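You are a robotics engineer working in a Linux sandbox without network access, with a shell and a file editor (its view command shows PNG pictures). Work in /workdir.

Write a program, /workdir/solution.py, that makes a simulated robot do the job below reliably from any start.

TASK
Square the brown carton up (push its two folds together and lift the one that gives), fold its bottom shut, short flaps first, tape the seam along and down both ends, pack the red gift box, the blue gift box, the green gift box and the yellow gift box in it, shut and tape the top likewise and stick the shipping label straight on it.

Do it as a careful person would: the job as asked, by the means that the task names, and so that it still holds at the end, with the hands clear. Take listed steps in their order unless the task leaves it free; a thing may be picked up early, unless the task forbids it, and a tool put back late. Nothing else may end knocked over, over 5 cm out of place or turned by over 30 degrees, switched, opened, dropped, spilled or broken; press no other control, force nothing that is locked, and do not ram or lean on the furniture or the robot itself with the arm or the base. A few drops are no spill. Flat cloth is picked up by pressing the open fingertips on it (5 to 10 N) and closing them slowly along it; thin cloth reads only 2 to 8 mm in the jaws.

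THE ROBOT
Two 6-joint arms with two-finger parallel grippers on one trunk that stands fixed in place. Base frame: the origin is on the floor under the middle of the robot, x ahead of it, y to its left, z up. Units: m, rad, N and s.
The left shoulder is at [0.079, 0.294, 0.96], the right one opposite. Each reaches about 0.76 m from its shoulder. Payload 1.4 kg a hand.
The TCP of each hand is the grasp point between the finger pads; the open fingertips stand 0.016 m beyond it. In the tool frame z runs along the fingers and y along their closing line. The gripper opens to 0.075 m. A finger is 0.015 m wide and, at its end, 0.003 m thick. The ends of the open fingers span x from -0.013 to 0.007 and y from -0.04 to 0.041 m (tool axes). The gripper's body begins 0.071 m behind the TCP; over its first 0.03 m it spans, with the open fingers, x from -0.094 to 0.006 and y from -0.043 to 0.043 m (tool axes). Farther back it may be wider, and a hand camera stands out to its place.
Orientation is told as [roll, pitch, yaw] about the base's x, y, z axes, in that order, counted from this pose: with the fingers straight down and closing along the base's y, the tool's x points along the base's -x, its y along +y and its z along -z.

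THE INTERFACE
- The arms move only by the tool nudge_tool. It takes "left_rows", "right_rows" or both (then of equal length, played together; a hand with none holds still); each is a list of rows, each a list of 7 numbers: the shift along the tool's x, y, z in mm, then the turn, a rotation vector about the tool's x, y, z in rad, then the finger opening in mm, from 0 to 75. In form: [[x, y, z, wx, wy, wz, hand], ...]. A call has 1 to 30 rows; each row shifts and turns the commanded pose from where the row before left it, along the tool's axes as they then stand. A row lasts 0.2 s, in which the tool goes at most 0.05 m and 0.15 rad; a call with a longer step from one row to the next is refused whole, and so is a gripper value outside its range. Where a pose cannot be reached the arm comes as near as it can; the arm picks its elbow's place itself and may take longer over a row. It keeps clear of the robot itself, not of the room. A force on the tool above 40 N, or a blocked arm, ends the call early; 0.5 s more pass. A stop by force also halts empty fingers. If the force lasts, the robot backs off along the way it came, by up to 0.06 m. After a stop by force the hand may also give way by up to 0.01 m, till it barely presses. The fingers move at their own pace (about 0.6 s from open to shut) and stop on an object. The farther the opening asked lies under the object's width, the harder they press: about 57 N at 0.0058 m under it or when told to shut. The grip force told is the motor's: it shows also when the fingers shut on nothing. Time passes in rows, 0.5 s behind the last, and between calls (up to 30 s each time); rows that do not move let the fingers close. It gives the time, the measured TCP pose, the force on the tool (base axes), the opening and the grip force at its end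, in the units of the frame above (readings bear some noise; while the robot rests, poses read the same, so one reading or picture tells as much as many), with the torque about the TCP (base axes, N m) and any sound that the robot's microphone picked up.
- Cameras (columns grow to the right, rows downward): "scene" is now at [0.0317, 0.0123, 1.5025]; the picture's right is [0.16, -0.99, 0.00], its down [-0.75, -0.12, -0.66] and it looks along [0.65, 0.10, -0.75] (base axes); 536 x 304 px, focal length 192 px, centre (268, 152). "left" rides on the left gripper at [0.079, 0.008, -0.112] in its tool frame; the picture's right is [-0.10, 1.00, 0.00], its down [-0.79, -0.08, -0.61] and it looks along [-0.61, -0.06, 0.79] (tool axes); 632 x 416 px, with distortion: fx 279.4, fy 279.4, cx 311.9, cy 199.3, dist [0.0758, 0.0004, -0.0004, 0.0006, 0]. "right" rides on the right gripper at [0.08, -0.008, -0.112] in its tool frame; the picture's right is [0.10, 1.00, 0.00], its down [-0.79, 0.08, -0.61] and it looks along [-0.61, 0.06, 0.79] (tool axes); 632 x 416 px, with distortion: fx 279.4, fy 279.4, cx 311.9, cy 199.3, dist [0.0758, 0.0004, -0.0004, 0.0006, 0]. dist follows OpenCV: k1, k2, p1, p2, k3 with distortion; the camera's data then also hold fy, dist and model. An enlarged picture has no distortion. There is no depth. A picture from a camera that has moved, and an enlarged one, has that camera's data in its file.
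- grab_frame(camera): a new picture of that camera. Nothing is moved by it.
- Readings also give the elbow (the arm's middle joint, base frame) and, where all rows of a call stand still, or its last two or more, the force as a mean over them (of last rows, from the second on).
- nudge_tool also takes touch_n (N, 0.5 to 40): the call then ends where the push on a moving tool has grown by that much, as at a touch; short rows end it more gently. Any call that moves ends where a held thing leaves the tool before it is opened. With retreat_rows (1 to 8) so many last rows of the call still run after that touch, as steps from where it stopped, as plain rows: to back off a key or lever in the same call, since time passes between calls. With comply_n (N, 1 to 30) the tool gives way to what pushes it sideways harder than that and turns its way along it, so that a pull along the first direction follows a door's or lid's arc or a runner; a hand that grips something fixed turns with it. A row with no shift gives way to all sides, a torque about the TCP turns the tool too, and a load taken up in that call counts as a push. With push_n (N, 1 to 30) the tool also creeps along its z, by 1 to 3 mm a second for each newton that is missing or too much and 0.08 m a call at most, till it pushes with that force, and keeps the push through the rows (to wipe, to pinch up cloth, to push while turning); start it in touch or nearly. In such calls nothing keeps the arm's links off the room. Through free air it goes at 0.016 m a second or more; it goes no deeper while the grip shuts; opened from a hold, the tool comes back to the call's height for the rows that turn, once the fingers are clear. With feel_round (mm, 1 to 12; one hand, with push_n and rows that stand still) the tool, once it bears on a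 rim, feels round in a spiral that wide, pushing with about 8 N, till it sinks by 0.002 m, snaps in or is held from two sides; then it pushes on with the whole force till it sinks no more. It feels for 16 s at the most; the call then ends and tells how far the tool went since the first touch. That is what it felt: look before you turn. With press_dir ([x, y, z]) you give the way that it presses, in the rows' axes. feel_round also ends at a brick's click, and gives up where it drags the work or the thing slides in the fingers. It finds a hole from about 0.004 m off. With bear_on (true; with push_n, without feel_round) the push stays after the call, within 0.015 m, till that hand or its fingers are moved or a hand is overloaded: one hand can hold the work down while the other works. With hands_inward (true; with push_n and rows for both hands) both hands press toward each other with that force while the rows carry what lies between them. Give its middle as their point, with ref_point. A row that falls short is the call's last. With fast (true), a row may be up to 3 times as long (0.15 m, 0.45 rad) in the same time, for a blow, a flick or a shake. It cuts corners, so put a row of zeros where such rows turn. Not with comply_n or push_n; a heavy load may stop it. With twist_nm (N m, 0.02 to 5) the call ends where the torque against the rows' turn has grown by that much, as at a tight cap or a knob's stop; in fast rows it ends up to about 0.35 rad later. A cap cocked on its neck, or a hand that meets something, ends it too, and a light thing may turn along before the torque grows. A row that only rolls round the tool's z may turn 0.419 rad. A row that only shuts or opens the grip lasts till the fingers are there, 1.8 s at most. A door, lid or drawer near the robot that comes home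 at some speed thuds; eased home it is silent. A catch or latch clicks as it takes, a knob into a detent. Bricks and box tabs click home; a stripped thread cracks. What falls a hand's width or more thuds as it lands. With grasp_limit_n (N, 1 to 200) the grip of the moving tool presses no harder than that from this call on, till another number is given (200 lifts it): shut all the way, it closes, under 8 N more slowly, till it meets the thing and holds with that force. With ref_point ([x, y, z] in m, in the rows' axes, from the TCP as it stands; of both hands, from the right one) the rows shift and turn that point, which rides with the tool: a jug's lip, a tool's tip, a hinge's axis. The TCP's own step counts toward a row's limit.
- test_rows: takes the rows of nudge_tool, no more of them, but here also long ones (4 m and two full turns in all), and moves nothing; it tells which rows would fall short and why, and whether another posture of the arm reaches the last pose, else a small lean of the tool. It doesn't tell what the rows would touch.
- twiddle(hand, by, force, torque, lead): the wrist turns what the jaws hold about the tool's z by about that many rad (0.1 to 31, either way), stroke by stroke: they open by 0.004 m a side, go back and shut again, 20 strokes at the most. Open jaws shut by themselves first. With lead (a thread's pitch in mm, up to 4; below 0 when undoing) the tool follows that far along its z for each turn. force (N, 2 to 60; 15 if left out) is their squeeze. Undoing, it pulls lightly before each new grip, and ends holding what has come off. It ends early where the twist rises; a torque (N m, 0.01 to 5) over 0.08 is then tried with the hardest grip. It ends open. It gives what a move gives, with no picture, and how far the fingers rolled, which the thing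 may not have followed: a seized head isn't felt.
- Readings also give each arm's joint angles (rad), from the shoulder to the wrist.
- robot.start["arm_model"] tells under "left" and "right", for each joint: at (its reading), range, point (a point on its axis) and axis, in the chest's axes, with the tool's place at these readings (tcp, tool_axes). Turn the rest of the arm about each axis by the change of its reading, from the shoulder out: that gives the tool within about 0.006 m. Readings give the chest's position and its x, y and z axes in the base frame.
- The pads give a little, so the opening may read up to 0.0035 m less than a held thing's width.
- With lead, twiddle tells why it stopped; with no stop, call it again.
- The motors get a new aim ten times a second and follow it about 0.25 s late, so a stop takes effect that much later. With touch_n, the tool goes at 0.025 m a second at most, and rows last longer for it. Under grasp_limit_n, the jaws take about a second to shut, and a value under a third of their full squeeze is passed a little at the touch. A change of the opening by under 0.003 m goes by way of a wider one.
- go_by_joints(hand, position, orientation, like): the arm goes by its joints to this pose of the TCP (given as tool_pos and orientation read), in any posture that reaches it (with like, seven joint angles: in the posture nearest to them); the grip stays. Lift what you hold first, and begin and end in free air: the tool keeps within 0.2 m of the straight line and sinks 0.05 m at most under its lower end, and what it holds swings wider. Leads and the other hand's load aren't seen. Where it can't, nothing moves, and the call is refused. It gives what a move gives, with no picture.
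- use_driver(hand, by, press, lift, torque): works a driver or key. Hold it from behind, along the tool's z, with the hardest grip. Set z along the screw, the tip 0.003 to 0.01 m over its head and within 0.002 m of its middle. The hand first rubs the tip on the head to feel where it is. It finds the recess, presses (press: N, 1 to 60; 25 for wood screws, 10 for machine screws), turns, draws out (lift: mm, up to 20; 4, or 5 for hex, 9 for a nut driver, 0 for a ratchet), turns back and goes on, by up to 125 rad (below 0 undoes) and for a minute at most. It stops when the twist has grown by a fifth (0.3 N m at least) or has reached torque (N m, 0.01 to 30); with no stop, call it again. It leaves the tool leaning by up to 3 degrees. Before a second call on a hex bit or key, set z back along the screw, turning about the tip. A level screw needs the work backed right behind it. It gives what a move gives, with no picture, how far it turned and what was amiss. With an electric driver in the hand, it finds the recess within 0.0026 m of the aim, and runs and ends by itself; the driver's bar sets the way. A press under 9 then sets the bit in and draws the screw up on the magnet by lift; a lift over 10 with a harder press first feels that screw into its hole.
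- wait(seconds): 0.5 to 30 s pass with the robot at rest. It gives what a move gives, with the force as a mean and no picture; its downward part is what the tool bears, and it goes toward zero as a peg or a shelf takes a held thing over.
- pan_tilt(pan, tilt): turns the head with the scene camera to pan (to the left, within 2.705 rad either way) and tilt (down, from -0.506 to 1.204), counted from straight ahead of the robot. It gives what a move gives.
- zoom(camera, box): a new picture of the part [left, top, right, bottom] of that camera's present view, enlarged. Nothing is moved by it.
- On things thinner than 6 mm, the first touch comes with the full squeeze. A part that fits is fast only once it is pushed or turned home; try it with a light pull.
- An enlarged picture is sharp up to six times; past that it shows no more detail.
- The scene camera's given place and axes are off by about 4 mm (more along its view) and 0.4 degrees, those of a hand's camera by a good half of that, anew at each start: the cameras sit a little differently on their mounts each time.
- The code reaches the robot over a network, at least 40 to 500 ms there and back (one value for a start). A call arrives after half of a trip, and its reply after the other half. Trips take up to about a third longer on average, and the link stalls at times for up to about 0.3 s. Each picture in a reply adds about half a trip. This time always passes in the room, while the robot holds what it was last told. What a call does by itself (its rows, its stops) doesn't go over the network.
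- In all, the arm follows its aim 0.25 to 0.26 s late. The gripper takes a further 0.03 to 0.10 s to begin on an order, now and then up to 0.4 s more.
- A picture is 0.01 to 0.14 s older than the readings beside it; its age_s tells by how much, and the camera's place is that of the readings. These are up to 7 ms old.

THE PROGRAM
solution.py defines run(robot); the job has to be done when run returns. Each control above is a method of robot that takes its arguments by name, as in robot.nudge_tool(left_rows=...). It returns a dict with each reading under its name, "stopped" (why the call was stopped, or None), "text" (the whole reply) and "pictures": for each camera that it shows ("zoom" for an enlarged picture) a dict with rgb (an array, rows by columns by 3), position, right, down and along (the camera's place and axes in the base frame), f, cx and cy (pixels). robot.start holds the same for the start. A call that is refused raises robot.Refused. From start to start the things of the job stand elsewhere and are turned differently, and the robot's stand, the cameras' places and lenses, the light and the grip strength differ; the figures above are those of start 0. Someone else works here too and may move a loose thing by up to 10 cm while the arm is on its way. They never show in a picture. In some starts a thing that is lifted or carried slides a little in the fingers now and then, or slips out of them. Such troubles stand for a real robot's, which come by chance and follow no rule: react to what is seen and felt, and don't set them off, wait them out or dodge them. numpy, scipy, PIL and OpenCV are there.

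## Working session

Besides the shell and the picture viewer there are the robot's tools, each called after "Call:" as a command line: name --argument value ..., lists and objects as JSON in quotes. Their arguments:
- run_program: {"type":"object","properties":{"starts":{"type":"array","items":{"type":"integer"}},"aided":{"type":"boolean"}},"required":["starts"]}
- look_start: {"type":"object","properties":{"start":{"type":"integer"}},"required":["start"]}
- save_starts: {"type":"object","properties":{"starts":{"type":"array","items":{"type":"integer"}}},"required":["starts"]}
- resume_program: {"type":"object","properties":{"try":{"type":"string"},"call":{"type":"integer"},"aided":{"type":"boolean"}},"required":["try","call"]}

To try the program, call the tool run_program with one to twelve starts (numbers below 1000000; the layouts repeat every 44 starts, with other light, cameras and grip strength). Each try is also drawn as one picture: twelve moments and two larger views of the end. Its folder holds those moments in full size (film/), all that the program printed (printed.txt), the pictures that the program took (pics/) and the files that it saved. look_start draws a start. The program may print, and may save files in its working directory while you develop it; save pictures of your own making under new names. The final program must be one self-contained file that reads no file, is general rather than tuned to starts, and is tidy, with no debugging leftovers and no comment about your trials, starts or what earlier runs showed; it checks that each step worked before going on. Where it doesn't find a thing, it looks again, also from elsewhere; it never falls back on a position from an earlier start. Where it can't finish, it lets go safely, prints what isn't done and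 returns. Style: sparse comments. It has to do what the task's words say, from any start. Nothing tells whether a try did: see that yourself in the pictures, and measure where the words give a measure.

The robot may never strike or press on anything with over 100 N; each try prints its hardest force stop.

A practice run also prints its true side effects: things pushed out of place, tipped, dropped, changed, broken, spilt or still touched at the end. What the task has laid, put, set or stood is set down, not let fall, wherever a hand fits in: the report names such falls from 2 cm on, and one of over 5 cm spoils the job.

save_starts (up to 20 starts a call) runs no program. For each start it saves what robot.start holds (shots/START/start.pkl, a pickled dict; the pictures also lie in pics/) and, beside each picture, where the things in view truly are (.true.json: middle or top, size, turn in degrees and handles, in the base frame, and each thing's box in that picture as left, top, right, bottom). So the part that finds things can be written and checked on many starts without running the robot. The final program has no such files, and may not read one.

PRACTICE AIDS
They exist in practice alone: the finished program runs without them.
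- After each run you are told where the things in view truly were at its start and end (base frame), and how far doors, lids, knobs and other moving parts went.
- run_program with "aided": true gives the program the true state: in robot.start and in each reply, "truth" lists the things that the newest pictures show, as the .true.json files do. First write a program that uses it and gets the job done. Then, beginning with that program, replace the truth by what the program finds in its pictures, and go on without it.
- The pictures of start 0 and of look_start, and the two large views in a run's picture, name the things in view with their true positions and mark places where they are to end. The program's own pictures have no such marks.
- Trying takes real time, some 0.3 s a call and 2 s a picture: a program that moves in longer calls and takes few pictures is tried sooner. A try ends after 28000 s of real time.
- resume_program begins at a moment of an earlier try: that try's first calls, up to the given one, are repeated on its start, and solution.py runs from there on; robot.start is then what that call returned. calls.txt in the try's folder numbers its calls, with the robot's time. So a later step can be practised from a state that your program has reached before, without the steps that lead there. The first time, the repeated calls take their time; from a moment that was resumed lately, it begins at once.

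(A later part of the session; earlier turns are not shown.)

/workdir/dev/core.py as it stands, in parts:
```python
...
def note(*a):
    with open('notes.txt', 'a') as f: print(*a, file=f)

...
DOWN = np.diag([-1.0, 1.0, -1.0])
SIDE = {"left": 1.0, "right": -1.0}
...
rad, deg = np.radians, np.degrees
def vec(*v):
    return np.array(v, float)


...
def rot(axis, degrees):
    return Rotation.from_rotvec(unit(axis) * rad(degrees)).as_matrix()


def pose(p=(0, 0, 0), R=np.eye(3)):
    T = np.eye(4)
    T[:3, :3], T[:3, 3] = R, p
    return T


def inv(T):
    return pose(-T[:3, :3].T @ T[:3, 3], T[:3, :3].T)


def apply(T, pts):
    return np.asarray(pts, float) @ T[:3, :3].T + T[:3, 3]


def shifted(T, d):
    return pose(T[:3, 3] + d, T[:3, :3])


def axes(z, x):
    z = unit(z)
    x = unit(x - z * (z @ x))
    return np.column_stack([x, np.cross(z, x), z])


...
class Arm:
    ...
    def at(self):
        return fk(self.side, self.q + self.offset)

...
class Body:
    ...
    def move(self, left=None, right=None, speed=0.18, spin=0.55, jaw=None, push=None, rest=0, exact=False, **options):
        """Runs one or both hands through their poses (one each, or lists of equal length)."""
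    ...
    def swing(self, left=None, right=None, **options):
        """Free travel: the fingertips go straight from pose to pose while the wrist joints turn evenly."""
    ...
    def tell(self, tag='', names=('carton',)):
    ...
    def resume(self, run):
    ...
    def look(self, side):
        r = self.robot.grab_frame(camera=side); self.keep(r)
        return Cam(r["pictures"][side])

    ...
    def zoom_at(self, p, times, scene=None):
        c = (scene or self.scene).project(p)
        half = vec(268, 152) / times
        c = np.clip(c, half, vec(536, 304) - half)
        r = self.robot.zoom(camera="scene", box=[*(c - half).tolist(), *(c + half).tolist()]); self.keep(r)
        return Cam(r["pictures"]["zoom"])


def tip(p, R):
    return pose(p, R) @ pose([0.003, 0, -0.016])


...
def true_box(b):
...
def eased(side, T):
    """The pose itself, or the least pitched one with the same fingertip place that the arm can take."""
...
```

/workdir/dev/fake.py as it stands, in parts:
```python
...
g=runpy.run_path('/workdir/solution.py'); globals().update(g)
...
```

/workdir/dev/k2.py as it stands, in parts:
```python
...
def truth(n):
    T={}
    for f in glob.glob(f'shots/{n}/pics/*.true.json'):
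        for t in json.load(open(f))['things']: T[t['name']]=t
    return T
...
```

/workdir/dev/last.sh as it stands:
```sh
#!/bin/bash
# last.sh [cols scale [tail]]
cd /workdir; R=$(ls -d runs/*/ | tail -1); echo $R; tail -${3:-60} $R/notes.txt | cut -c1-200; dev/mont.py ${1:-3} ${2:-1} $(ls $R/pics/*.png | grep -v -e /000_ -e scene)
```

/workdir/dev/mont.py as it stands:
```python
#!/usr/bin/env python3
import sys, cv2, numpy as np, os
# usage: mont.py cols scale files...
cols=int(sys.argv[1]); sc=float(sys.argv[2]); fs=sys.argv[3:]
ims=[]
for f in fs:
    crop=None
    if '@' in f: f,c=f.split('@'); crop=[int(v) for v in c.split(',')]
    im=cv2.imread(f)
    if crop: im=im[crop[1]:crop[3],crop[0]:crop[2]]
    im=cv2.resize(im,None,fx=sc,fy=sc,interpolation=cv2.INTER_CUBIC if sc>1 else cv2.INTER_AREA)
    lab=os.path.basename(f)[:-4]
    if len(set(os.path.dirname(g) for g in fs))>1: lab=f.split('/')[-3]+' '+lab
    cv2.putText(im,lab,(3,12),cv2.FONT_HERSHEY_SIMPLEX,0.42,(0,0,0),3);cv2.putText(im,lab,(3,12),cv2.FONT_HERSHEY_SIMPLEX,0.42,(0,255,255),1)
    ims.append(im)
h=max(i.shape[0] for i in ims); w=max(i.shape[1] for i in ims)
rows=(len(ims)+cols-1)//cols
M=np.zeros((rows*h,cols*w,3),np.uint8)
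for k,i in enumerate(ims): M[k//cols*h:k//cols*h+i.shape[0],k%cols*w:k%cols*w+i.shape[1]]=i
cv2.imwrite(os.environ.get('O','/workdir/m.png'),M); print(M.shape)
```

View /workdir/m.png

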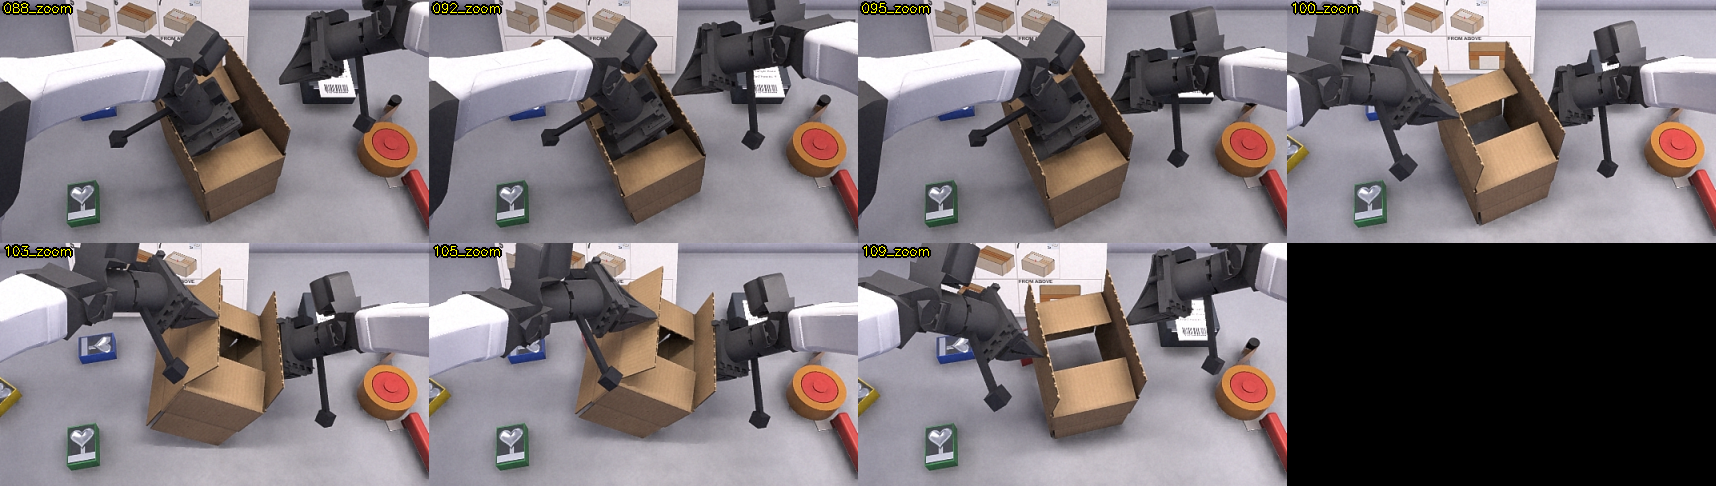

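```bash
cd /workdir && cat > dev/e11.py <<'E'
def run(robot):
    b = Body(robot); b.resume('024_start2')
    b.scene = b.look('scene')
    def see(t):
        b.zoom_at(vec(0.4,0.0,0.9),2.5); b.tell(t,['left wall','flap'])
        if b.truth: B=true_box(b); note(B[:3,3],B[:3,0],B[:3,2]); return B
    both=lambda f:{s:f(s) for s in SIDE}
    B=pose([.41,-.02,.861],rot(Z,25)); RB=B[:3,:3]
    G=lambda z,y=.05:tip([0,y,z],rot(X,-12)@axes(-Z,Y))
    b.move(left=B@G(.01,.04),jaw=40,rest=2)
    b.move(left=B@G(.055),speed=.06); b.move(left=B@G(.055),jaw=66,rest=2)
    b.move(left=B@G(.03),speed=.02,push=dict(left=-1*Z)); b.tell('wedge',['bottom'])
    def flap(s,d,h,tilt=45):
        k=SIDE[s]
        return B@tip(vec(0,k*(.0767-d)-.005*(k<0),.0455+h),rot(X,-k*tilt)@rot(Y,-18+k*14)@DOWN)
    edge=lambda a,up=0:flap('right',.0755*np.sin(rad(a))+.016,.0755*np.cos(rad(a))+up,60)
    def force(a,F=3.5):
        V=min(9,F/max(np.sin(rad(a)),.01)); return RB@vec(0,(F-V*np.sin(rad(a)))/np.cos(rad(a)),-V)
    b.move(right=[flap('right',-.03,.095,60),edge(0,.018)],speed=.1)
    b.move(right=edge(0),push=dict(right=-9*Z),speed=.03); see('on')
    for A in ((10,20,30),(40,50,58)):
        b.move(right=[edge(a) for a in A],push=dict(right=[force(a) for a in A]),speed=.03); see(A)
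    b.move(left=B@G(.03),jaw=50,rest=2); b.tell('free',['bottom'])
    b.move(left=[B@G(.08),eased('left',B@G(.14))],speed=.1)
    b.swing(left=[eased('left',flap('left',-.06,.1)),flap('left',-.03,.056)],jaw=0); see('round')
    b.move(right=[edge(50,.03),flap('right',0,.09),flap('right',0,.056)],speed=.08); see('off')
    def go(P):
        b.move(**both(lambda s:[flap(s,max(d,.025) if s=='right' else d,h) for d,h,_,_ in P]),push=both(lambda s:[RB@vec(0,-SIDE[s]*f,-g) for _,_,f,g in P]),speed=.03)
    go([(0,.056,1,0),(.015,.056,3,0),(.03,.052,4,0),(.045,.04,4,2)]); see(45)
    go([(.05,.02,2,5),(.05,0,0,7)]); see(90)
E
cat dev/core.py dev/e11.py > solution.py && python3 dev/fake.py 024_start2 135.2 2>&1 | tail -2 | cut -c1-200
```

```text
dry ok
```

Call:
resume_program --try "024_start2" --call 60 --aided true

```text
start 2: the program ran to its end; ended at 178 s after 22 calls; force stops 0; side effects: parcel back bottom is still touched; parcel right bottom is still touched; picture: runs/027_start2/film.png
truly, at the start (base frame, m): brown carton middle [0.36, 0.085, 0.742], turned -90.0 degrees; red gift box middle [0.539, 0.101, 0.756], turned 111.0 degrees; brown carton inside top [0.32, 0.085, 0.818], turned -90.0 degrees; blue gift box middle [0.543, 0.271, 0.756], turned -169.0 degrees; green gift box middle [0.304, 0.26, 0.756], turned -80.0 degrees; yellow gift box middle [0.408, 0.466, 0.756], turned -123.0 degrees; shipping label middle [0.58, -0.27, 0.815], turned -90.0 degrees; red tape gun middle [0.384, -0.381, 0.769], turned 10.0 degrees; brown carton left bottom flap middle [0.28, 0.12, 0.748], turned to 0.0 degrees (shut 90.0, open 0.0); brown carton left wall middle [0.36, 0.12, 0.748], turned to 2.0 degrees (shut 90.0, open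 0.0); brown carton front bottom flap middle [0.276, 0.085, 0.742], turned to 0.0 degrees (shut 90.0, open 0.0); brown carton left top flap middle [0.44, 0.12, 0.748], turned to 0.0 degrees (shut 90.0, open 0.0); brown carton front top flap middle [0.444, 0.085, 0.742], turned to 0.0 degrees (shut 90.0, open 0.0); brown carton right bottom flap middle [0.28, -0.1, 0.744], turned to -0.0 degrees (shut 90.0, open 0.0); brown carton right wall middle [0.36, -0.1, 0.744], turned to 2.0 degrees (shut 90.0, open 0.0); label feeder middle [0.606, -0.27, 0.777], turned -90.0 degrees
truly, at the end (base frame, m): brown carton middle [0.406, -0.019, 0.87], turned -152.0 degrees; red gift box middle [0.539, 0.101, 0.756], turned 111.0 degrees; brown carton inside top [0.444, -0.089, 0.905], turned -152.0 degrees; green gift box middle [0.304, 0.26, 0.756], turned -80.0 degrees; yellow gift box middle [0.408, 0.466, 0.756], turned -123.0 degrees; shipping label middle [0.58, -0.27, 0.815], turned -90.0 degrees; brown carton front bottom flap middle [0.409, -0.025, 0.954], turned to 1.4 degrees (shut 90.0, open 0.0); brown carton right bottom flap middle [0.38, -0.123, 0.906], turned to 90.9 degrees (shut 90.0, open 0.0); brown carton back bottom flap middle [0.465, -0.123, 0.916], turned to 78.1 degrees (shut 90.0, open 0.0); brown carton front top flap middle [0.403, -0.014, 0.787], turned to 0.2 degrees (shut 90.0, open 0.0); brown carton left bottom flap middle [0.51, -0.054, 0.907], turned to 89.1 degrees (shut 90.0, open 0.0); brown carton right wall middle [0.345, -0.139, 0.865], turned to 90.5 degrees (shut 90.0, open 0.0); brown carton back wall middle [0.48, -0.153, 0.86], turned to 89.5 degrees (shut 90.0, open 0.0); brown carton left wall middle [0.542, -0.033, 0.865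], turned to 90.5 degrees (shut 90.0, open 0.0); brown carton right top flap middle [0.342, -0.134, 0.785], turned to -0.0 degrees (shut 90.0, open 0.0); brown carton left top flap middle [0.539, -0.028, 0.785], turned to -0.0 degrees (shut 90.0, open 0.0)
truly, parts that move: brown carton left bottom flap turns from 90 (shut) to 0 (open) degrees: 0 at the start, 0 to 99.3 on the way, 89.1 at the end; brown carton left wall turns from 90 (shut) to 0 (open) degrees: 2 at the start, 2 to 90.9 on the way, 90.5 at the end; brown carton front bottom flap turns from 90 (shut) to 0 (open) degrees: 0 at the start, -1.5 to 1.7 on the way, 1.4 at the end; brown carton left top flap turns from 90 (shut) to 0 (open) degrees: 0 at the start, 0 to 0 on the way, -0 at the end; brown carton front top flap turns from 90 (shut) to 0 (open) degrees: 0 at the start, -0.2 to 1.1 on the way, 0.2 at the end; brown carton right bottom flap turns from 90 (shut) to 0 (open) degrees: -0 at the start, -0 to 97.4 on the way, 90.9 at the end; brown carton right wall turns from 90 (shut) to 0 (open) degrees: 2 at the start, 2 to 90.9 on the way, 90.5 at the end; brown carton back bottom flap turns from 90 (shut) to 0 (open) degrees: 0 at the start, 0 to 78.1 on the way, 78.1 at the end
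```

```bash
cd /workdir && dev/last.sh 4 0.8 50
```

```text
runs/027_start2/
resumed 135.2 135.2 [array([0.0001, 0.0002, 0.    ]), array([-0.0001,  0.    ,  0.    ])]
 t137.9 l (389 24 888) e(-1 2 2)(-0 0 -0) F(-4 3 -1) w39.8
 t139.6 l (385 32 929) e(-1 1 -2)(0 0 -0) F(-0 -1 -3) w39.8
 t141.4 l (384 33 928) e(-3 2 -3)(0 1 -1) F(0 -1 -0) w66.0
 t143.8 l (384 33 909) e(-2 2 3)(0 1 -0) F(1 -1 9) w63.2
## wedge bbf 0, fbf -0, lbf 94, rbf 90
 t146.2 r (431 -96 1005) e(-1 -2 -1)(0 0 1) F(4 -1 0) w0.0
 t147.8 r (430 -97 984) e(-3 -4 -5)(-1 3 -1) F(-2 -2 11) w0.0
## on bbf 3, fbf -0, ftf 0, lbf 94, ltf -0, lw 90, rbf 90, rtf -0
[ 0.4087 -0.017   0.8613] [-0.8984 -0.4391  0.0003] [-0.0006  0.0005 -1.    ]
 t151.3 r (414 -65 972) e(-3 -6 -6)(-1 2 -1) F(1 -2 8) w0.0
## (10, 20, 30) bbf 32, fbf -1, ftf 0, lbf 95, ltf -0, lw 90, rbf 91, rtf -0
[ 0.4082 -0.016   0.8613] [-0.8983 -0.4395 -0.    ] [-0.0002  0.0004 -1.    ]
 t154.6 r (402 -40 946) e(-3 -5 -7)(-1 2 -1) F(-1 -2 5) w0.0
## (40, 50, 58) bbf 60, fbf -1, ftf 0, lbf 95, ltf -0, lw 90, rbf 91, rtf -0
[ 0.4082 -0.016   0.8613] [-0.8983 -0.4395 -0.    ] [-0.0002  0.0004 -1.    ]
 t157.1 l (385 33 906) e(-2 2 0)(-0 1 -1) F(-0 1 3) w50.0
## free bbf 62, fbf -2, lbf 88, rbf 88
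 t159.4 l (387 31 1013) e(1 -0 -2)(-0 0 -1) F(-1 0 -2) w50.0
 t164.9 l (354 87 968) e(-3 2 -6)(0 2 0) F(1 -0 1) w0.0
## round bbf 62, btf 1, fbf -2, lbf 88, lw 90, rbf 88, rtf -0
[ 0.4088 -0.016   0.8612] [-0.8982 -0.4395  0.001 ] [-0.0007 -0.001  -1.    ]
 t168.8 r (437 -109 968) e(-1 -3 -3)(-1 1 -0) F(-0 -0 1) w0.0
## off bbf 35, btf 1, fbf -1, ftf 1, lbf 87, lw 91, rbf 84
[ 0.4088 -0.0144  0.8612] [-0.8949 -0.4463 -0.0001] [ 0.0005 -0.0007 -1.    ]
 t173.5 l (392 11 963) e(4 -7 5)(-1 -1 -0) F(-2 3 1) w0.0
 t173.5 r (403 -59 950) e(-17 6 -5)(1 3 2) F(3 -1 0) w0.0
## 45 bbf 35, btf 2, fbf 2, ftf -0, lbf 86, lw 91, rbf 84, rtf -0
[ 0.434  -0.069   0.8613] [-0.8781 -0.4785  0.0009] [-0.0009 -0.0001 -1.    ]
 t176.9 l (368 33 878) e(-24 22 -41)(7 7 2) F(0 -0 2) w0.0
 t176.9 r (408 -63 901) e(-9 -2 -15)(-2 3 -1) F(-1 2 8) w0.0
## 90 bbf 78, fbf 1, ftf 0, lbf 89, lw 90, rbf 91, rtf -0
[ 0.4432 -0.0859  0.865 ] [-0.8793 -0.4763  0.0002] [-0.0334  0.0612 -0.9976]
(486, 1716, 3)
```

View /workdir/m.png

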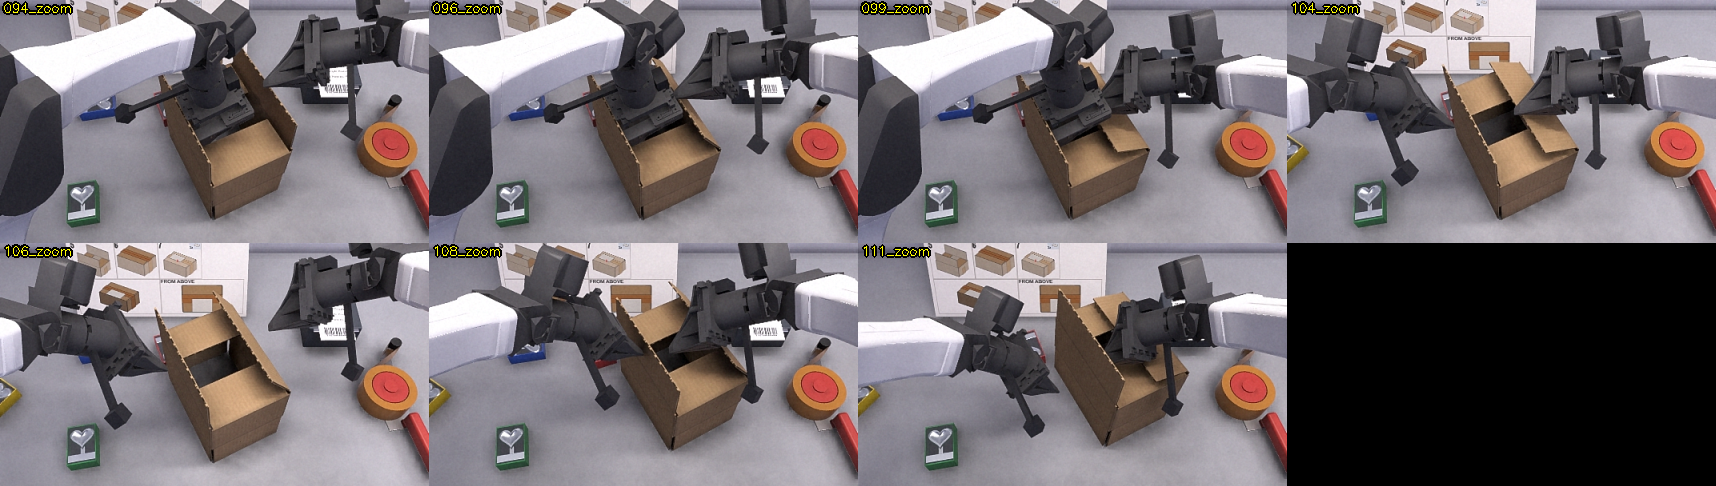

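```bash
cd /workdir && grep -n "164.9" runs/027_start2/calls.txt; cat > dev/ec.py <<'E'
ROLLER=vec(.1415,-.0505,0)
both=lambda f:{s:f(s) for s in SIDE}
def setup(robot,run,at=(0.4,0,.9),z=2.5):
    b = Body(robot); b.resume(run)
    b.scene = b.look('scene')
    def see(t,at=at,z=z,names=('flap',)):
        b.zoom_at(vec(*at),z); b.tell(t,names)
        try: B=true_box(b); note(B[:3,3],B[:3,0],B[:3,2]); return B
        except Exception: pass
    return b,see
def gun_at(B,u,w,pitch=45,v=0):
    nose=vec(-np.cos(rad(pitch)),0,-np.sin(rad(pitch)))
    return B@pose([u,v,w],axes(np.cross(X,-Z),nose))@pose(-ROLLER)
E
cat > dev/e12.py <<'E'
def run(robot):
    b,see=setup(robot,'027_start2')
    B=pose([.41,-.02,.861],rot(Z,25)); RB=B[:3,:3]
    def flap(s,d,h,tilt=45,x=0):
        k=SIDE[s]
        return eased(s,B@tip(vec(x,k*(.0767-d)-.005*(k<0),.0455+h),rot(X,-k*tilt)@rot(Y,-18+k*14)@DOWN))
    edge=lambda s,a,up=0,x=0:flap(s,.0755*np.sin(rad(a))+.016,.0755*np.cos(rad(a))+up,60,x)
    def force(s,a,F=3.5):
        V=min(9,F/max(np.sin(rad(a)),.01)); return RB@vec(0,-SIDE[s]*(F-V*np.sin(rad(a)))/np.cos(rad(a)),-V)
    s='right'; A=(70,80,88)
    b.move(right=[edge(s,a) for a in A],left=[flap('left',-.04,.095,60,-.03)],push={s:[force(s,a,5) for a in A]},speed=.04,rest=20); b.tell('r',['bottom'])
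    b.move(right=[edge(s,65),edge(s,45,.015),flap(s,.04,.06,x=.03)],speed=.08)
    b.move(right=[flap(s,.04,.03,x=.03),flap(s,.047,0,x=.03)],push={s:[-2*Z,-7*Z]},speed=.04); b.tell('r',['bottom'])
    s='left'
    b.move(left=edge(s,0,.018,-.03),speed=.1)
    b.move(left=edge(s,0,0,-.03),push={s:-9*Z},speed=.03)
    A=(10,20,30,40,50,60,70,80,86)
    b.move(left=[edge(s,a,0,-.03) for a in A],push={s:[force(s,a,4) for a in A]},speed=.03,rest=20); see('left')
    H=lambda h:eased('left',B@tip([-.06,0,.0455+h],rot(Z,-35)@rot(Y,-45)@DOWN))
    b.move(left=[edge(s,65,0,-.03),edge(s,45,.015,-.03)],speed=.08)
    b.swing(left=H(.07),jaw=75); b.tell('off',['bottom'])
    b.move(left=H(0),push={s:-10*Z},speed=.04); see('hold')
    Gun=pose([.384,-.381-.012,.769],rot(Z,10)); G=tip([-.04,-.017,-.02],rot(Y,-40)@DOWN)
    b.swing(right=[flap('right',0,.06),flap('right',-.1,.06),shifted(Gun@G,vec(0,0,.11))],jaw=60); b.look('right')
    b.move(right=Gun@G,speed=.06,exact=True); b.look('right')
    b.move(right=Gun@G,jaw=0,rest=4); see('grip',(.35,-.38,.8),3,['gun']); b.look('right')
    b.right.weight,b.right.weight_at=3,apply(inv(G),vec(10,0,0)/1000)
    b.move(right=shifted(Gun@G,.1*Z),speed=.06,exact=True); see('up',(.35,-.38,.85),3,['gun']); b.look('right')
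E
cat dev/core.py dev/ec.py dev/e12.py > solution.py && python3 dev/fake.py 027_start2 164.9 2>&1 | tail -2 | cut -c1-200
```

```text
75:75 164.9 s nudge_tool
  ret = ret.dtype.type(ret / rcount)
dry ok
```

Call:
resume_program --try "027_start2" --call 75 --aided true

```text
start 2: the program ran to its end; ended at 223 s after 24 calls; force stops 0; side effects: parcel back bottom is still touched; parcel front bottom is still touched; parcel gun is still touched; picture: runs/028_start2/film.png
truly, at the start (base frame, m): brown carton middle [0.36, 0.085, 0.742], turned -90.0 degrees; red gift box middle [0.539, 0.101, 0.756], turned 111.0 degrees; brown carton inside top [0.32, 0.085, 0.818], turned -90.0 degrees; blue gift box middle [0.543, 0.271, 0.756], turned -169.0 degrees; green gift box middle [0.304, 0.26, 0.756], turned -80.0 degrees; yellow gift box middle [0.408, 0.466, 0.756], turned -123.0 degrees; shipping label middle [0.58, -0.27, 0.815], turned -90.0 degrees; red tape gun middle [0.384, -0.381, 0.769], turned 10.0 degrees; brown carton left bottom flap middle [0.28, 0.12, 0.748], turned to 0.0 degrees (shut 90.0, open 0.0); brown carton left wall middle [0.36, 0.12, 0.748], turned to 2.0 degrees (shut 90.0, open 0.0); brown carton front bottom flap middle [0.276, 0.085, 0.742], turned to 0.0 degrees (shut 90.0, open 0.0); brown carton left top flap middle [0.44, 0.12, 0.748], turned to 0.0 degrees (shut 90.0, open 0.0); brown carton front top flap middle [0.444, 0.085, 0.742], turned to 0.0 degrees (shut 90.0, open 0.0); brown carton right bottom flap middle [0.28, -0.1, 0.744], turned to -0.0 degrees (shut 90.0, open 0.0); brown carton right wall middle [0.36, -0.1, 0.744], turned to 2.0 degrees (shut 90.0, open 0.0); label feeder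 middle [0.606, -0.27, 0.777], turned -90.0 degrees
truly, at the end (base frame, m): brown carton middle [0.377, 0.051, 0.861], turned -154.0 degrees; red gift box middle [0.539, 0.101, 0.756], turned 111.0 degrees; blue gift box middle [0.543, 0.271, 0.756], turned -169.0 degrees; green gift box middle [0.304, 0.26, 0.756], turned -80.0 degrees; shipping label middle [0.58, -0.27, 0.815], turned -90.0 degrees; brown carton right bottom flap middle [0.345, -0.048, 0.903], turned to 90.0 degrees (shut 90.0, open 0.0); brown carton right wall middle [0.312, -0.066, 0.861], turned to 91.7 degrees (shut 90.0, open 0.0); brown carton front bottom flap middle [0.393, 0.017, 0.908], turned to 88.5 degrees (shut 90.0, open 0.0); brown carton back bottom flap middle [0.431, -0.051, 0.907], turned to 90.3 degrees (shut 90.0, open 0.0); red tape gun middle [0.384, -0.391, 0.865], turned 12.0 degrees; brown carton back wall middle [0.448, -0.085, 0.861], turned to 88.3 degrees (shut 90.0, open 0.0); brown carton right top flap middle [0.311, -0.066, 0.781], turned to -0.0 degrees (shut 90.0, open 0.0); brown carton front top flap middle [0.376, 0.052, 0.778], turned to -1.3 degrees (shut 90.0, open 0.0); brown carton back top flap middle [0.447, -0.083, 0.778], turned to 3.6 degrees (shut 90.0, open 0.0); label feeder middle [0.606, -0.27, 0.777], turned -90.0 degrees; leaflet middle [0.744, 0.13, 0.873], turned -90.0 degrees
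truly, parts that move: brown carton left bottom flap turns from 90 (shut) to 0 (open) degrees: 0 at the start, 0 to 99.3 on the way, 90 at the end; brown carton left wall turns from 90 (shut) to 0 (open) degrees: 2 at the start, 2 to 91.7 on the way, 91.7 at the end; brown carton front bottom flap turns from 90 (shut) to 0 (open) degrees: 0 at the start, -1.5 to 88.5 on the way, 88.5 at the end; brown carton left top flap turns from 90 (shut) to 0 (open) degrees: 0 at the start, 0 to 0 on the way, -0 at the end; brown carton front top flap turns from 90 (shut) to 0 (open) degrees: 0 at the start, -1.5 to 3.2 on the way, -1.3 at the end; brown carton right bottom flap turns from 90 (shut) to 0 (open) degrees: -0 at the start, -0 to 97.4 on the way, 90 at the end; brown carton right wall turns from 90 (shut) to 0 (open) degrees: 2 at the start, 2 to 91.7 on the way, 91.7 at the end; brown carton back bottom flap turns from 90 (shut) to 0 (open) degrees: 0 at the start, 0 to 90.3 on the way, 90.3 at the end
```

```bash
cd /workdir && dev/last.sh 4 0.7 50
```

```text
runs/028_start2/
resumed 164.9 164.9 [array([-0.0001, -0.0001,  0.    ]), array([-0.0001, -0.0001, -0.0002])]
 t173.9 l (324 84 1011) e(0 1 2)(-0 0 0) F(2 -1 -0) w0.0
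 t173.9 r (398 -29 908) e(-2 -4 -8)(-1 2 -1) F(-1 -3 9) w0.0
## r bbf 90, fbf -2, lbf 90, rbf 90
 t176.7 r (450 -58 974) e(1 -1 -1)(0 0 0) F(-4 -1 -1) w0.0
 t179.3 r (445 -56 914) e(-0 -5 -2)(-0 2 -1) F(-2 -3 10) w0.0
## r bbf 90, fbf -1, lbf 90, rbf 90
 t180.9 l (347 32 1005) e(-1 -1 -3)(-0 1 -1) F(-1 2 -1) w0.0
 t182.5 l (351 34 985) e(3 1 -5)(1 1 1) F(-1 -0 11) w0.0
 t193.7 l (383 -35 921) e(4 1 1)(-0 -0 1) F(0 2 7) w0.0
## left bbf 90, btf -2, fbf 83, lbf 90, rbf 90, rtf -0
[ 0.409  -0.0109  0.8613] [-0.8963 -0.4434  0.0005] [-0.0009  0.0006 -1.    ]
 t196.4 l (372 -14 982) e(2 1 -0)(0 -1 -0) F(-0 -1 -2) w0.0
 t200.6 l (340 -44 983) e(-3 -1 -3)(-0 1 -1) F(-1 4 -1) w75.0
## off bbf 90, fbf 41, lbf 90, rbf 90
 t203.5 l (345 -44 922) e(3 -1 7)(0 -2 -1) F(-1 0 13) w75.0
## hold bbf 90, btf -1, fbf 88, lbf 90, rbf 90, rtf -0
[ 0.4096 -0.0115  0.8613] [-0.8962 -0.4437 -0.    ] [-0.0001  0.0002 -1.    ]
 t209.9 r (334 -417 868) e(-1 2 -1)(0 1 -0) F(3 -1 0) w59.6
 t214.1 r (333 -419 756) e(-3 0 -3)(-0 1 0) F(-1 -0 -1) w59.6
 t217.2 r (334 -417 757) e(-2 2 -2)(1 1 0) F(-1 1 0) w22.0
## grip rtg [0.388, -0.392, 0.77] y13 t1
[ 0.4122 -0.0168  0.8613] [-0.8939 -0.4483  0.0009] [-0.0014  0.0008 -1.    ]
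 t221.9 r (329 -415 855) e(-6 4 -5)(1 1 0) F(-2 1 -3) w21.8
## up rtg [0.384, -0.391, 0.865] y12 t2
[ 0.4122 -0.0168  0.8613] [-0.8939 -0.4483  0.0009] [-0.0014  0.0008 -1.    ]
(582, 1768, 3)
```

View /workdir/m.png

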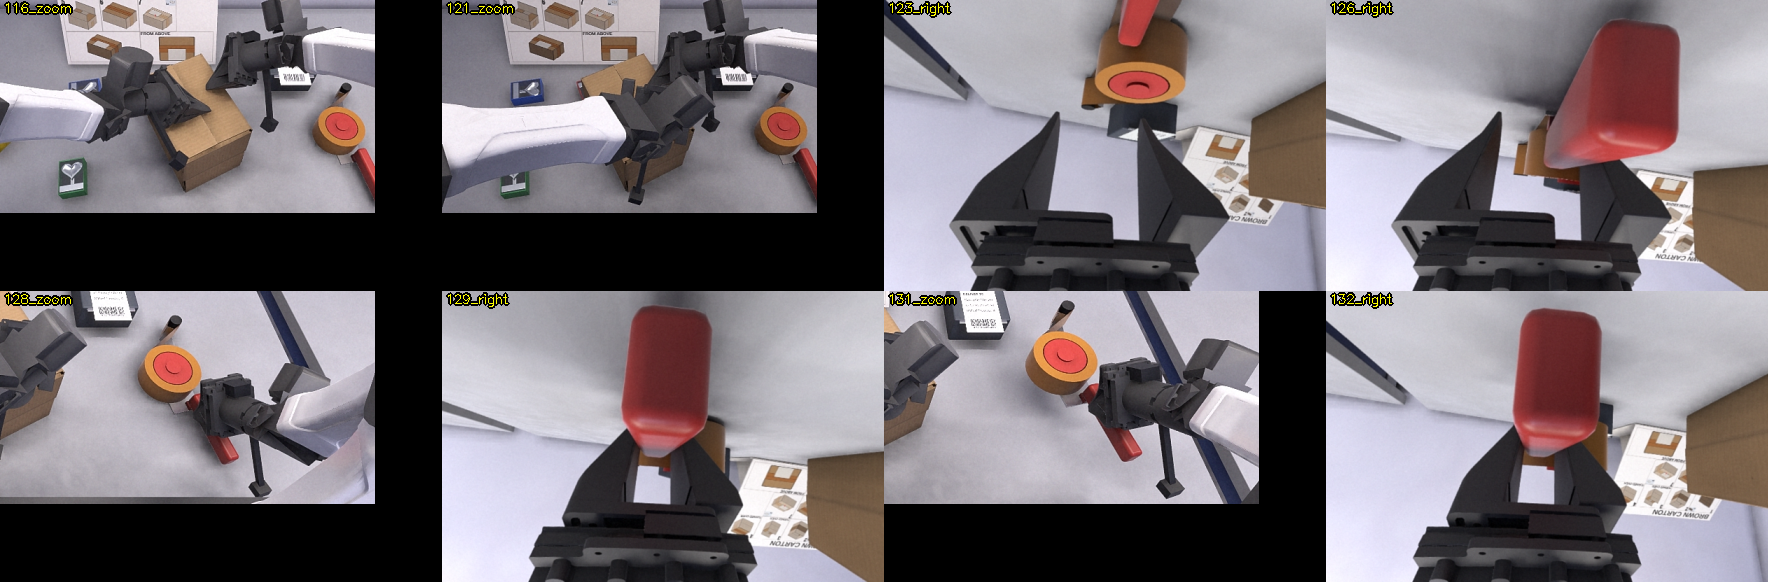

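```bash
cd /workdir && grep "221.9" runs/028_start2/calls.txt; cat > dev/e13.py <<'E'
def run(robot):
    b,see0=setup(robot,'028_start2')
    G=tip([-.04,-.017,-.02],rot(Y,-40)@DOWN)
    def see(t):
        see0(t,(.46,0,.92),4,['gun','front bottom','back bottom','tape']); b.look('left')
        M=b.right.at@inv(G); g=b.truth.get('red tape gun'); note('   model',M[:3,3],apply(M,[-.0934,-.017,0]),g and g['handles'],'roller',apply(inv(B)@M,ROLLER))
    B=pose([.412,-.017,.9085],rot(Z,206)); RB=B[:3,:3]
    b.right.weight=3.4; b.right.push_at=apply(inv(G),ROLLER)
    P=lambda u,w,p=45:gun_at(B,u,w,p)@G
    b.swing(right=[shifted(b.right.goal,vec(.05,.05,.2)),P(-.15,.06)],exact=True); see('over')
    b.move(right=P(-.15,-.045),speed=.06,exact=True); see('low')
E
cat dev/core.py dev/ec.py dev/e13.py > solution.py && python3 dev/fake.py 028_start2 221.9 2>&1 | tail -2 | cut -c1-200
```

```text
97 221.9 s nudge_tool
  ret = ret.dtype.type(ret / rcount)
dry ok
```

Call:
resume_program --try "028_start2" --call 97 --aided true

```text
start 2: the program ran to its end; ended at 237 s after 8 calls; force stops 0; side effects: parcel back bottom is still touched; parcel front bottom is still touched; picture: runs/029_start2/film.png
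truly, at the start (base frame, m): brown carton middle [0.36, 0.085, 0.742], turned -90.0 degrees; red gift box middle [0.539, 0.101, 0.756], turned 111.0 degrees; brown carton inside top [0.32, 0.085, 0.818], turned -90.0 degrees; blue gift box middle [0.543, 0.271, 0.756], turned -169.0 degrees; green gift box middle [0.304, 0.26, 0.756], turned -80.0 degrees; yellow gift box middle [0.408, 0.466, 0.756], turned -123.0 degrees; shipping label middle [0.58, -0.27, 0.815], turned -90.0 degrees; red tape gun middle [0.384, -0.381, 0.769], turned 10.0 degrees; brown carton left bottom flap middle [0.28, 0.12, 0.748], turned to 0.0 degrees (shut 90.0, open 0.0); brown carton left wall middle [0.36, 0.12, 0.748], turned to 2.0 degrees (shut 90.0, open 0.0); brown carton front bottom flap middle [0.276, 0.085, 0.742], turned to 0.0 degrees (shut 90.0, open 0.0); brown carton left top flap middle [0.44, 0.12, 0.748], turned to 0.0 degrees (shut 90.0, open 0.0); brown carton front top flap middle [0.444, 0.085, 0.742], turned to 0.0 degrees (shut 90.0, open 0.0); brown carton right bottom flap middle [0.28, -0.1, 0.744], turned to -0.0 degrees (shut 90.0, open 0.0); brown carton right wall middle [0.36, -0.1, 0.744], turned to 2.0 degrees (shut 90.0, open 0.0); label feeder middle [0.606, -0.27, 0.777], turned -90.0 degrees
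truly, at the end (base frame, m): brown carton middle [0.375, 0.054, 0.861], turned -154.0 degrees; red gift box middle [0.539, 0.101, 0.756], turned 111.0 degrees; brown carton inside top [0.409, -0.016, 0.901], turned -154.0 degrees; blue gift box middle [0.543, 0.271, 0.756], turned -169.0 degrees; green gift box middle [0.304, 0.26, 0.756], turned -80.0 degrees; yellow gift box middle [0.408, 0.466, 0.756], turned -123.0 degrees; shipping label middle [0.58, -0.27, 0.815], turned -90.0 degrees; brown carton right bottom flap middle [0.344, -0.046, 0.904], turned to 89.4 degrees (shut 90.0, open 0.0); brown carton back bottom flap middle [0.431, -0.051, 0.922], turned to 66.7 degrees (shut 90.0, open 0.0); brown carton front bottom flap middle [0.392, 0.02, 0.913], turned to 80.9 degrees (shut 90.0, open 0.0); brown carton right wall middle [0.31, -0.064, 0.861], turned to 91.6 degrees (shut 90.0, open 0.0); brown carton back wall middle [0.447, -0.083, 0.861], turned to 88.4 degrees (shut 90.0, open 0.0); brown carton left bottom flap middle [0.478, 0.017, 0.904], turned to 88.9 degrees (shut 90.0, open 0.0); brown carton right top flap middle [0.31, -0.063, 0.782], turned to -0.0 degrees (shut 90.0, open 0.0); brown carton front top flap middle [0.376, 0.053, 0.778], turned to 0.5 degrees (shut 90.0, open 0.0); brown carton left wall middle [0.512, 0.034, 0.861], turned to 91.6 degrees (shut 90.0, open 0.0)
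truly, parts that move: brown carton left bottom flap turns from 90 (shut) to 0 (open) degrees: 0 at the start, 0 to 90 on the way, 88.9 at the end; brown carton left wall turns from 90 (shut) to 0 (open) degrees: 2 at the start, 2 to 91.7 on the way, 91.6 at the end; brown carton front bottom flap turns from 90 (shut) to 0 (open) degrees: 0 at the start, -1.5 to 88.4 on the way, 80.9 at the end; brown carton left top flap turns from 90 (shut) to 0 (open) degrees: 0 at the start, 0 to 0 on the way, -0 at the end; brown carton front top flap turns from 90 (shut) to 0 (open) degrees: 0 at the start, -1.5 to 5.6 on the way, 0.5 at the end; brown carton right bottom flap turns from 90 (shut) to 0 (open) degrees: -0 at the start, -0 to 90 on the way, 89.4 at the end; brown carton right wall turns from 90 (shut) to 0 (open) degrees: 2 at the start, 2 to 91.7 on the way, 91.6 at the end; brown carton back bottom flap turns from 90 (shut) to 0 (open) degrees: 62.4 at the start, 50.9 to 90.3 on the way, 66.7 at the end
```

```bash
cd /workdir && dev/last.sh 2 1 50
```

```text
runs/029_start2/
resumed 217.2 221.5 [array([ 0.007 , -0.0072,  0.0097]), array([ 0.0185, -0.0117,  0.1103])]
 t230.8 r (425 18 1232) e(-5 13 111)(-0 -4 2) F(0 0 1) w0.0
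## over bbf 68, fbf 81
[ 0.4112 -0.0147  0.8613] [-0.8953 -0.4454  0.0006] [-0.0009  0.0003 -1.    ]
   model [0.4745 0.0322 1.2104] [ 0.4014 -0.0039  1.2591] [[0.294, -0.463, 0.769]] roller [-0.1511 -0.0138  0.1708]
 t235.7 r (435 17 1116) e(2 9 97)(-1 -3 1) F(-0 1 -1) w0.0
## low bbf 67, fbf 81, rtg [0.381, -0.424, 0.769] y13 t0
[ 0.4107 -0.0145  0.8613] [-0.8959 -0.4442  0.0007] [-0.0012  0.0007 -1.    ]
   model [0.4843 0.0307 1.0932] [ 0.4121 -0.0044  1.1439] [[0.294, -0.463, 0.769]] roller [-0.156  -0.0075  0.0519]
(832, 1264, 3)
```

View /workdir/m.png

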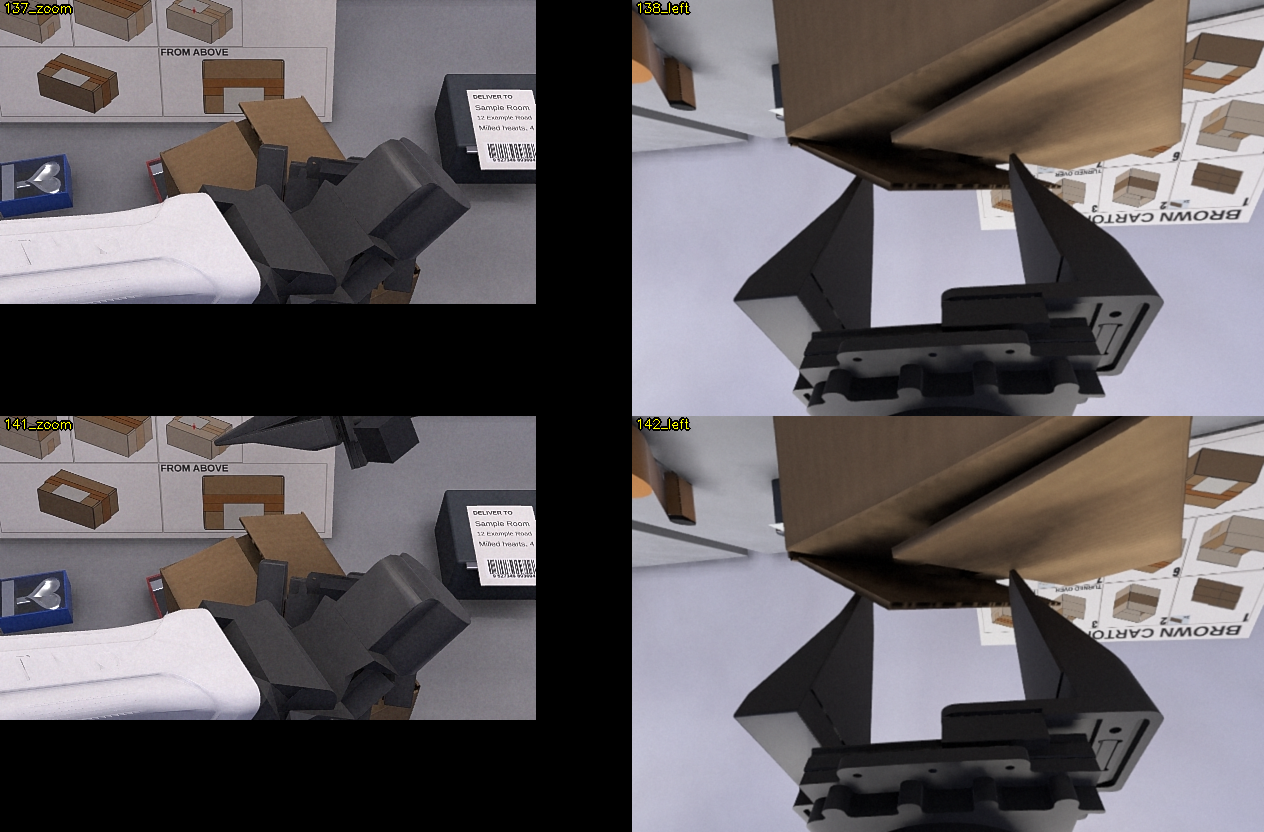

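```bash
cd /workdir && paste <(sed -n 72,100p runs/028_start2/calls.txt) <(sed -n 72,100p runs/029_start2/calls.txt); ls runs/029_start2/film runs/029_start2/pics | tr '\n' ' '; dev/mont.py 4 0.7 runs/029_start2/film/*.png
```

```text
72 155.2 s zoom	72 155.2 s zoom
73 157.1 s nudge_tool	73 157.1 s nudge_tool
74 159.4 s nudge_tool	74 159.4 s nudge_tool
75 164.9 s nudge_tool	75 164.9 s nudge_tool
76 165.4 s grab_frame	76 165.4 s grab_frame
77 169.9 s nudge_tool	77 169.9 s nudge_tool
78 173.9 s nudge_tool	78 173.9 s nudge_tool
79 176.7 s nudge_tool	79 176.7 s nudge_tool
80 179.3 s nudge_tool	80 179.3 s nudge_tool
81 180.9 s nudge_tool	81 180.9 s nudge_tool
82 182.5 s nudge_tool	82 182.5 s nudge_tool
83 188.1 s nudge_tool	83 188.1 s nudge_tool
84 193.7 s nudge_tool	84 193.7 s nudge_tool
85 194.2 s zoom	85 194.2 s zoom
86 196.4 s nudge_tool	86 196.4 s nudge_tool
87 200.6 s nudge_tool	87 200.6 s nudge_tool
88 203.5 s nudge_tool	88 203.5 s nudge_tool
89 203.9 s zoom	89 203.9 s zoom
90 209.9 s nudge_tool	90 209.9 s nudge_tool
91 210.3 s grab_frame	91 210.3 s grab_frame
92 214.1 s nudge_tool	92 214.1 s nudge_tool
93 214.6 s grab_frame	93 214.6 s grab_frame
94 217.2 s nudge_tool	94 217.2 s nudge_tool
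95 217.6 s zoom	95 217.6 s zoom
96 218.3 s grab_frame	96 218.3 s grab_frame
97 221.9 s nudge_tool	97 221.5 s nudge_tool
98 222.4 s zoom	98 222.0 s grab_frame
99 223.0 s grab_frame	99 226.6 s nudge_tool
	100 230.8 s nudge_tool
runs/029_start2/film: 00_159s.png 01_170s.png 02_170s.png 03_179s.png 04_194s.png 05_204s.png 06_204s.png 07_217s.png 08_222s.png 09_236s.png 10_236s.png 11_237s.png  runs/029_start2/pics: 134_scene.json 134_scene.png 137_zoom.json 137_zoom.png 138_left.json 138_left.png 141_zoom.json 141_zoom.png 142_left.json 142_left.png (840, 1792, 3)
```

View /workdir/m.png

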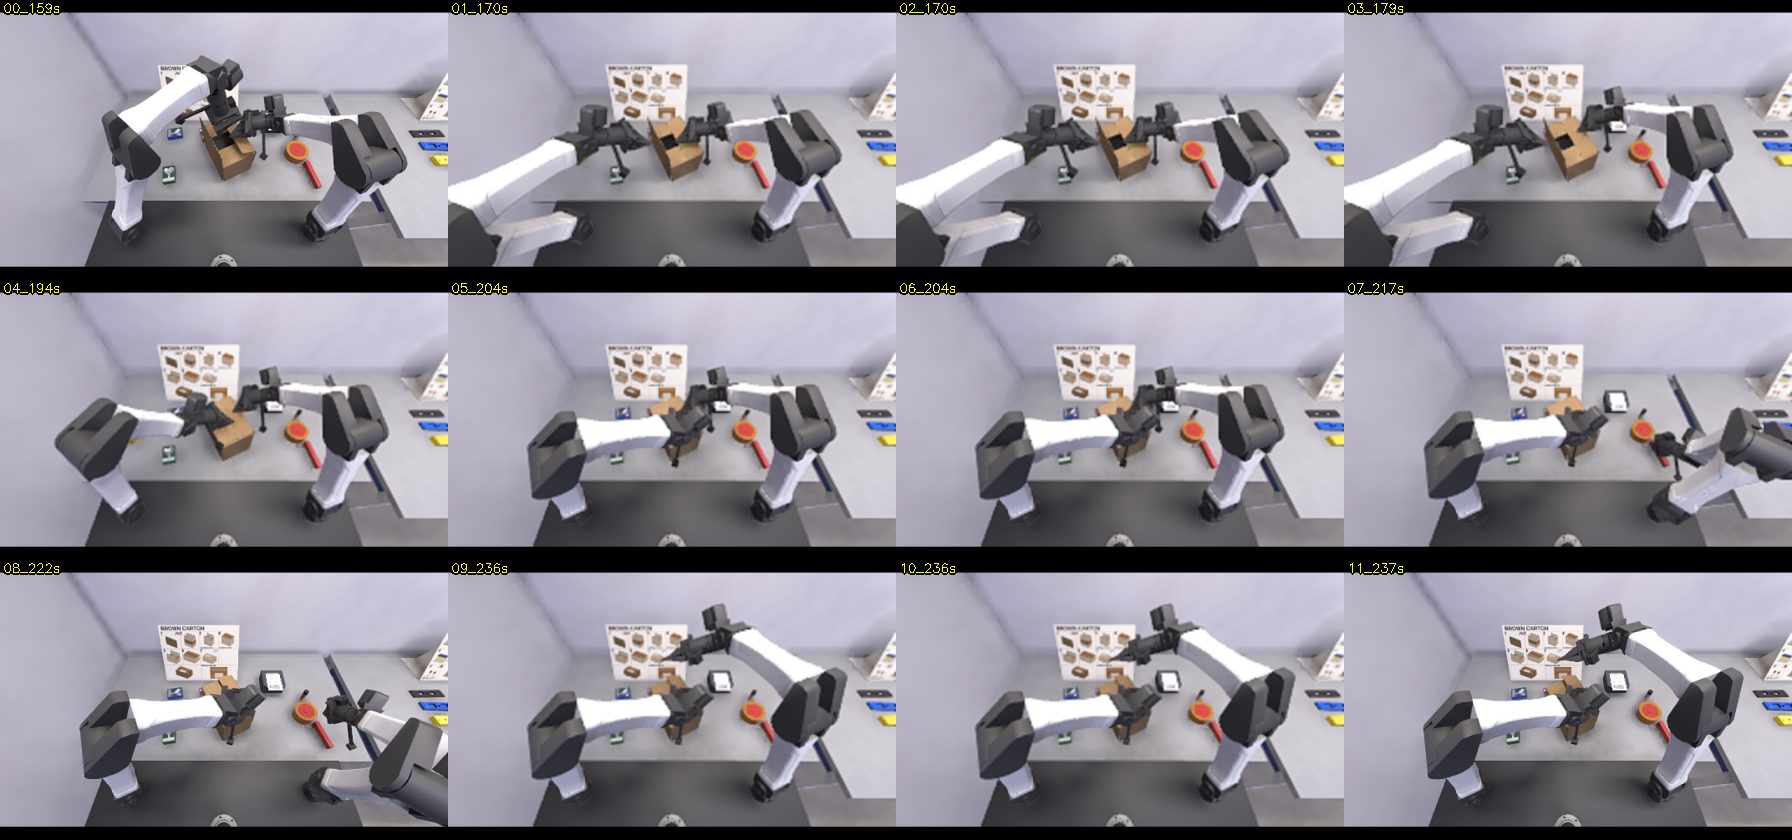

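```bash
cd /workdir && python3 - <<'E'
s=open('dev/e12.py').read().replace("; b.look('right')","").replace("see('left')","b.tell('left',['bottom'])")
t=open('dev/e13.py').read().replace("def run(robot):\n    b,see0=setup(robot,'028_start2')","    see0=see")
open('dev/e14.py','w').write(s+t+'''    b.move(right=P(-.1256,-.045),push=dict(right=RB@vec(3,0,0)),speed=.02); see('on')
    b.move(right=P(-.1256,-.015),push=dict(right=RB@vec(3,0,1)),speed=.02); see('up')
    A=(0,30,60,90)
    b.move(right=[P(-.1136-.012*np.cos(rad(a)),.012*np.sin(rad(a))) for a in A]+[P(-.06,.012)],push=dict(right=[RB@rot(Y,a)@vec(3,0,1) for a in A]+[RB@vec(1,0,-5)]),speed=.02); see('top')
''')
E
cat dev/core.py dev/ec.py dev/e14.py > solution.py && python3 dev/fake.py 027_start2 164.9 2>&1 | tail -1 | cut -c1-200; python3 - <<'E'
import pickle
f=open('/workdir/runs/028_start2/states.pkl','rb'); print(pickle.load(f)[2]['text'])
E
```

```text
dry ok
time: 169.9
left_tool_pos: [0.3242, 0.0841, 1.0114]
left_orientation: [-1.049, -0.03, 0.497]
left_wrist_force: [2.1, -0.2, 0.1]
left_mean force: [2.2, -0.92, 0.68]
left_moment: [0.08, 0.03, 0.03]
left_width: 0.0
left_gripper_force: 39.1
left_joint angles: [0.29, -0.3, 0.0, 2.395, 0.148, 0.925, 1.089]
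left_elbow: [0.0039, 0.3169, 1.212]
right_tool_pos: [0.3979, -0.0293, 0.9079]
right_orientation: [1.089, -0.225, -0.075]
right_wrist_force: [-1.2, -2.2, 9.1]
right_mean force: [-1.09, -2.55, 8.35]
right_moment: [-0.44, 0.01, 0.0]
right_width: 0.0
right_gripper_force: 41.9
right_joint angles: [0.333, 0.403, 0.0, 2.082, -0.124, 0.688, 0.654]
right_elbow: [0.1769, -0.2601, 1.203]
left joints allow a turn about the tool's z of: [3.316, -0.873]
right joints allow a turn about the tool's z of: [1.396, -2.793]
chest position: [-0.0002, -0.0001, 0.96]
chest axes: [[1.0, 0.0, 0.0002], [0.0, 1.0, 0.0], [-0.0002, 0.0, 1.0]]
head pan, tilt: [0.0, 1.0]
```

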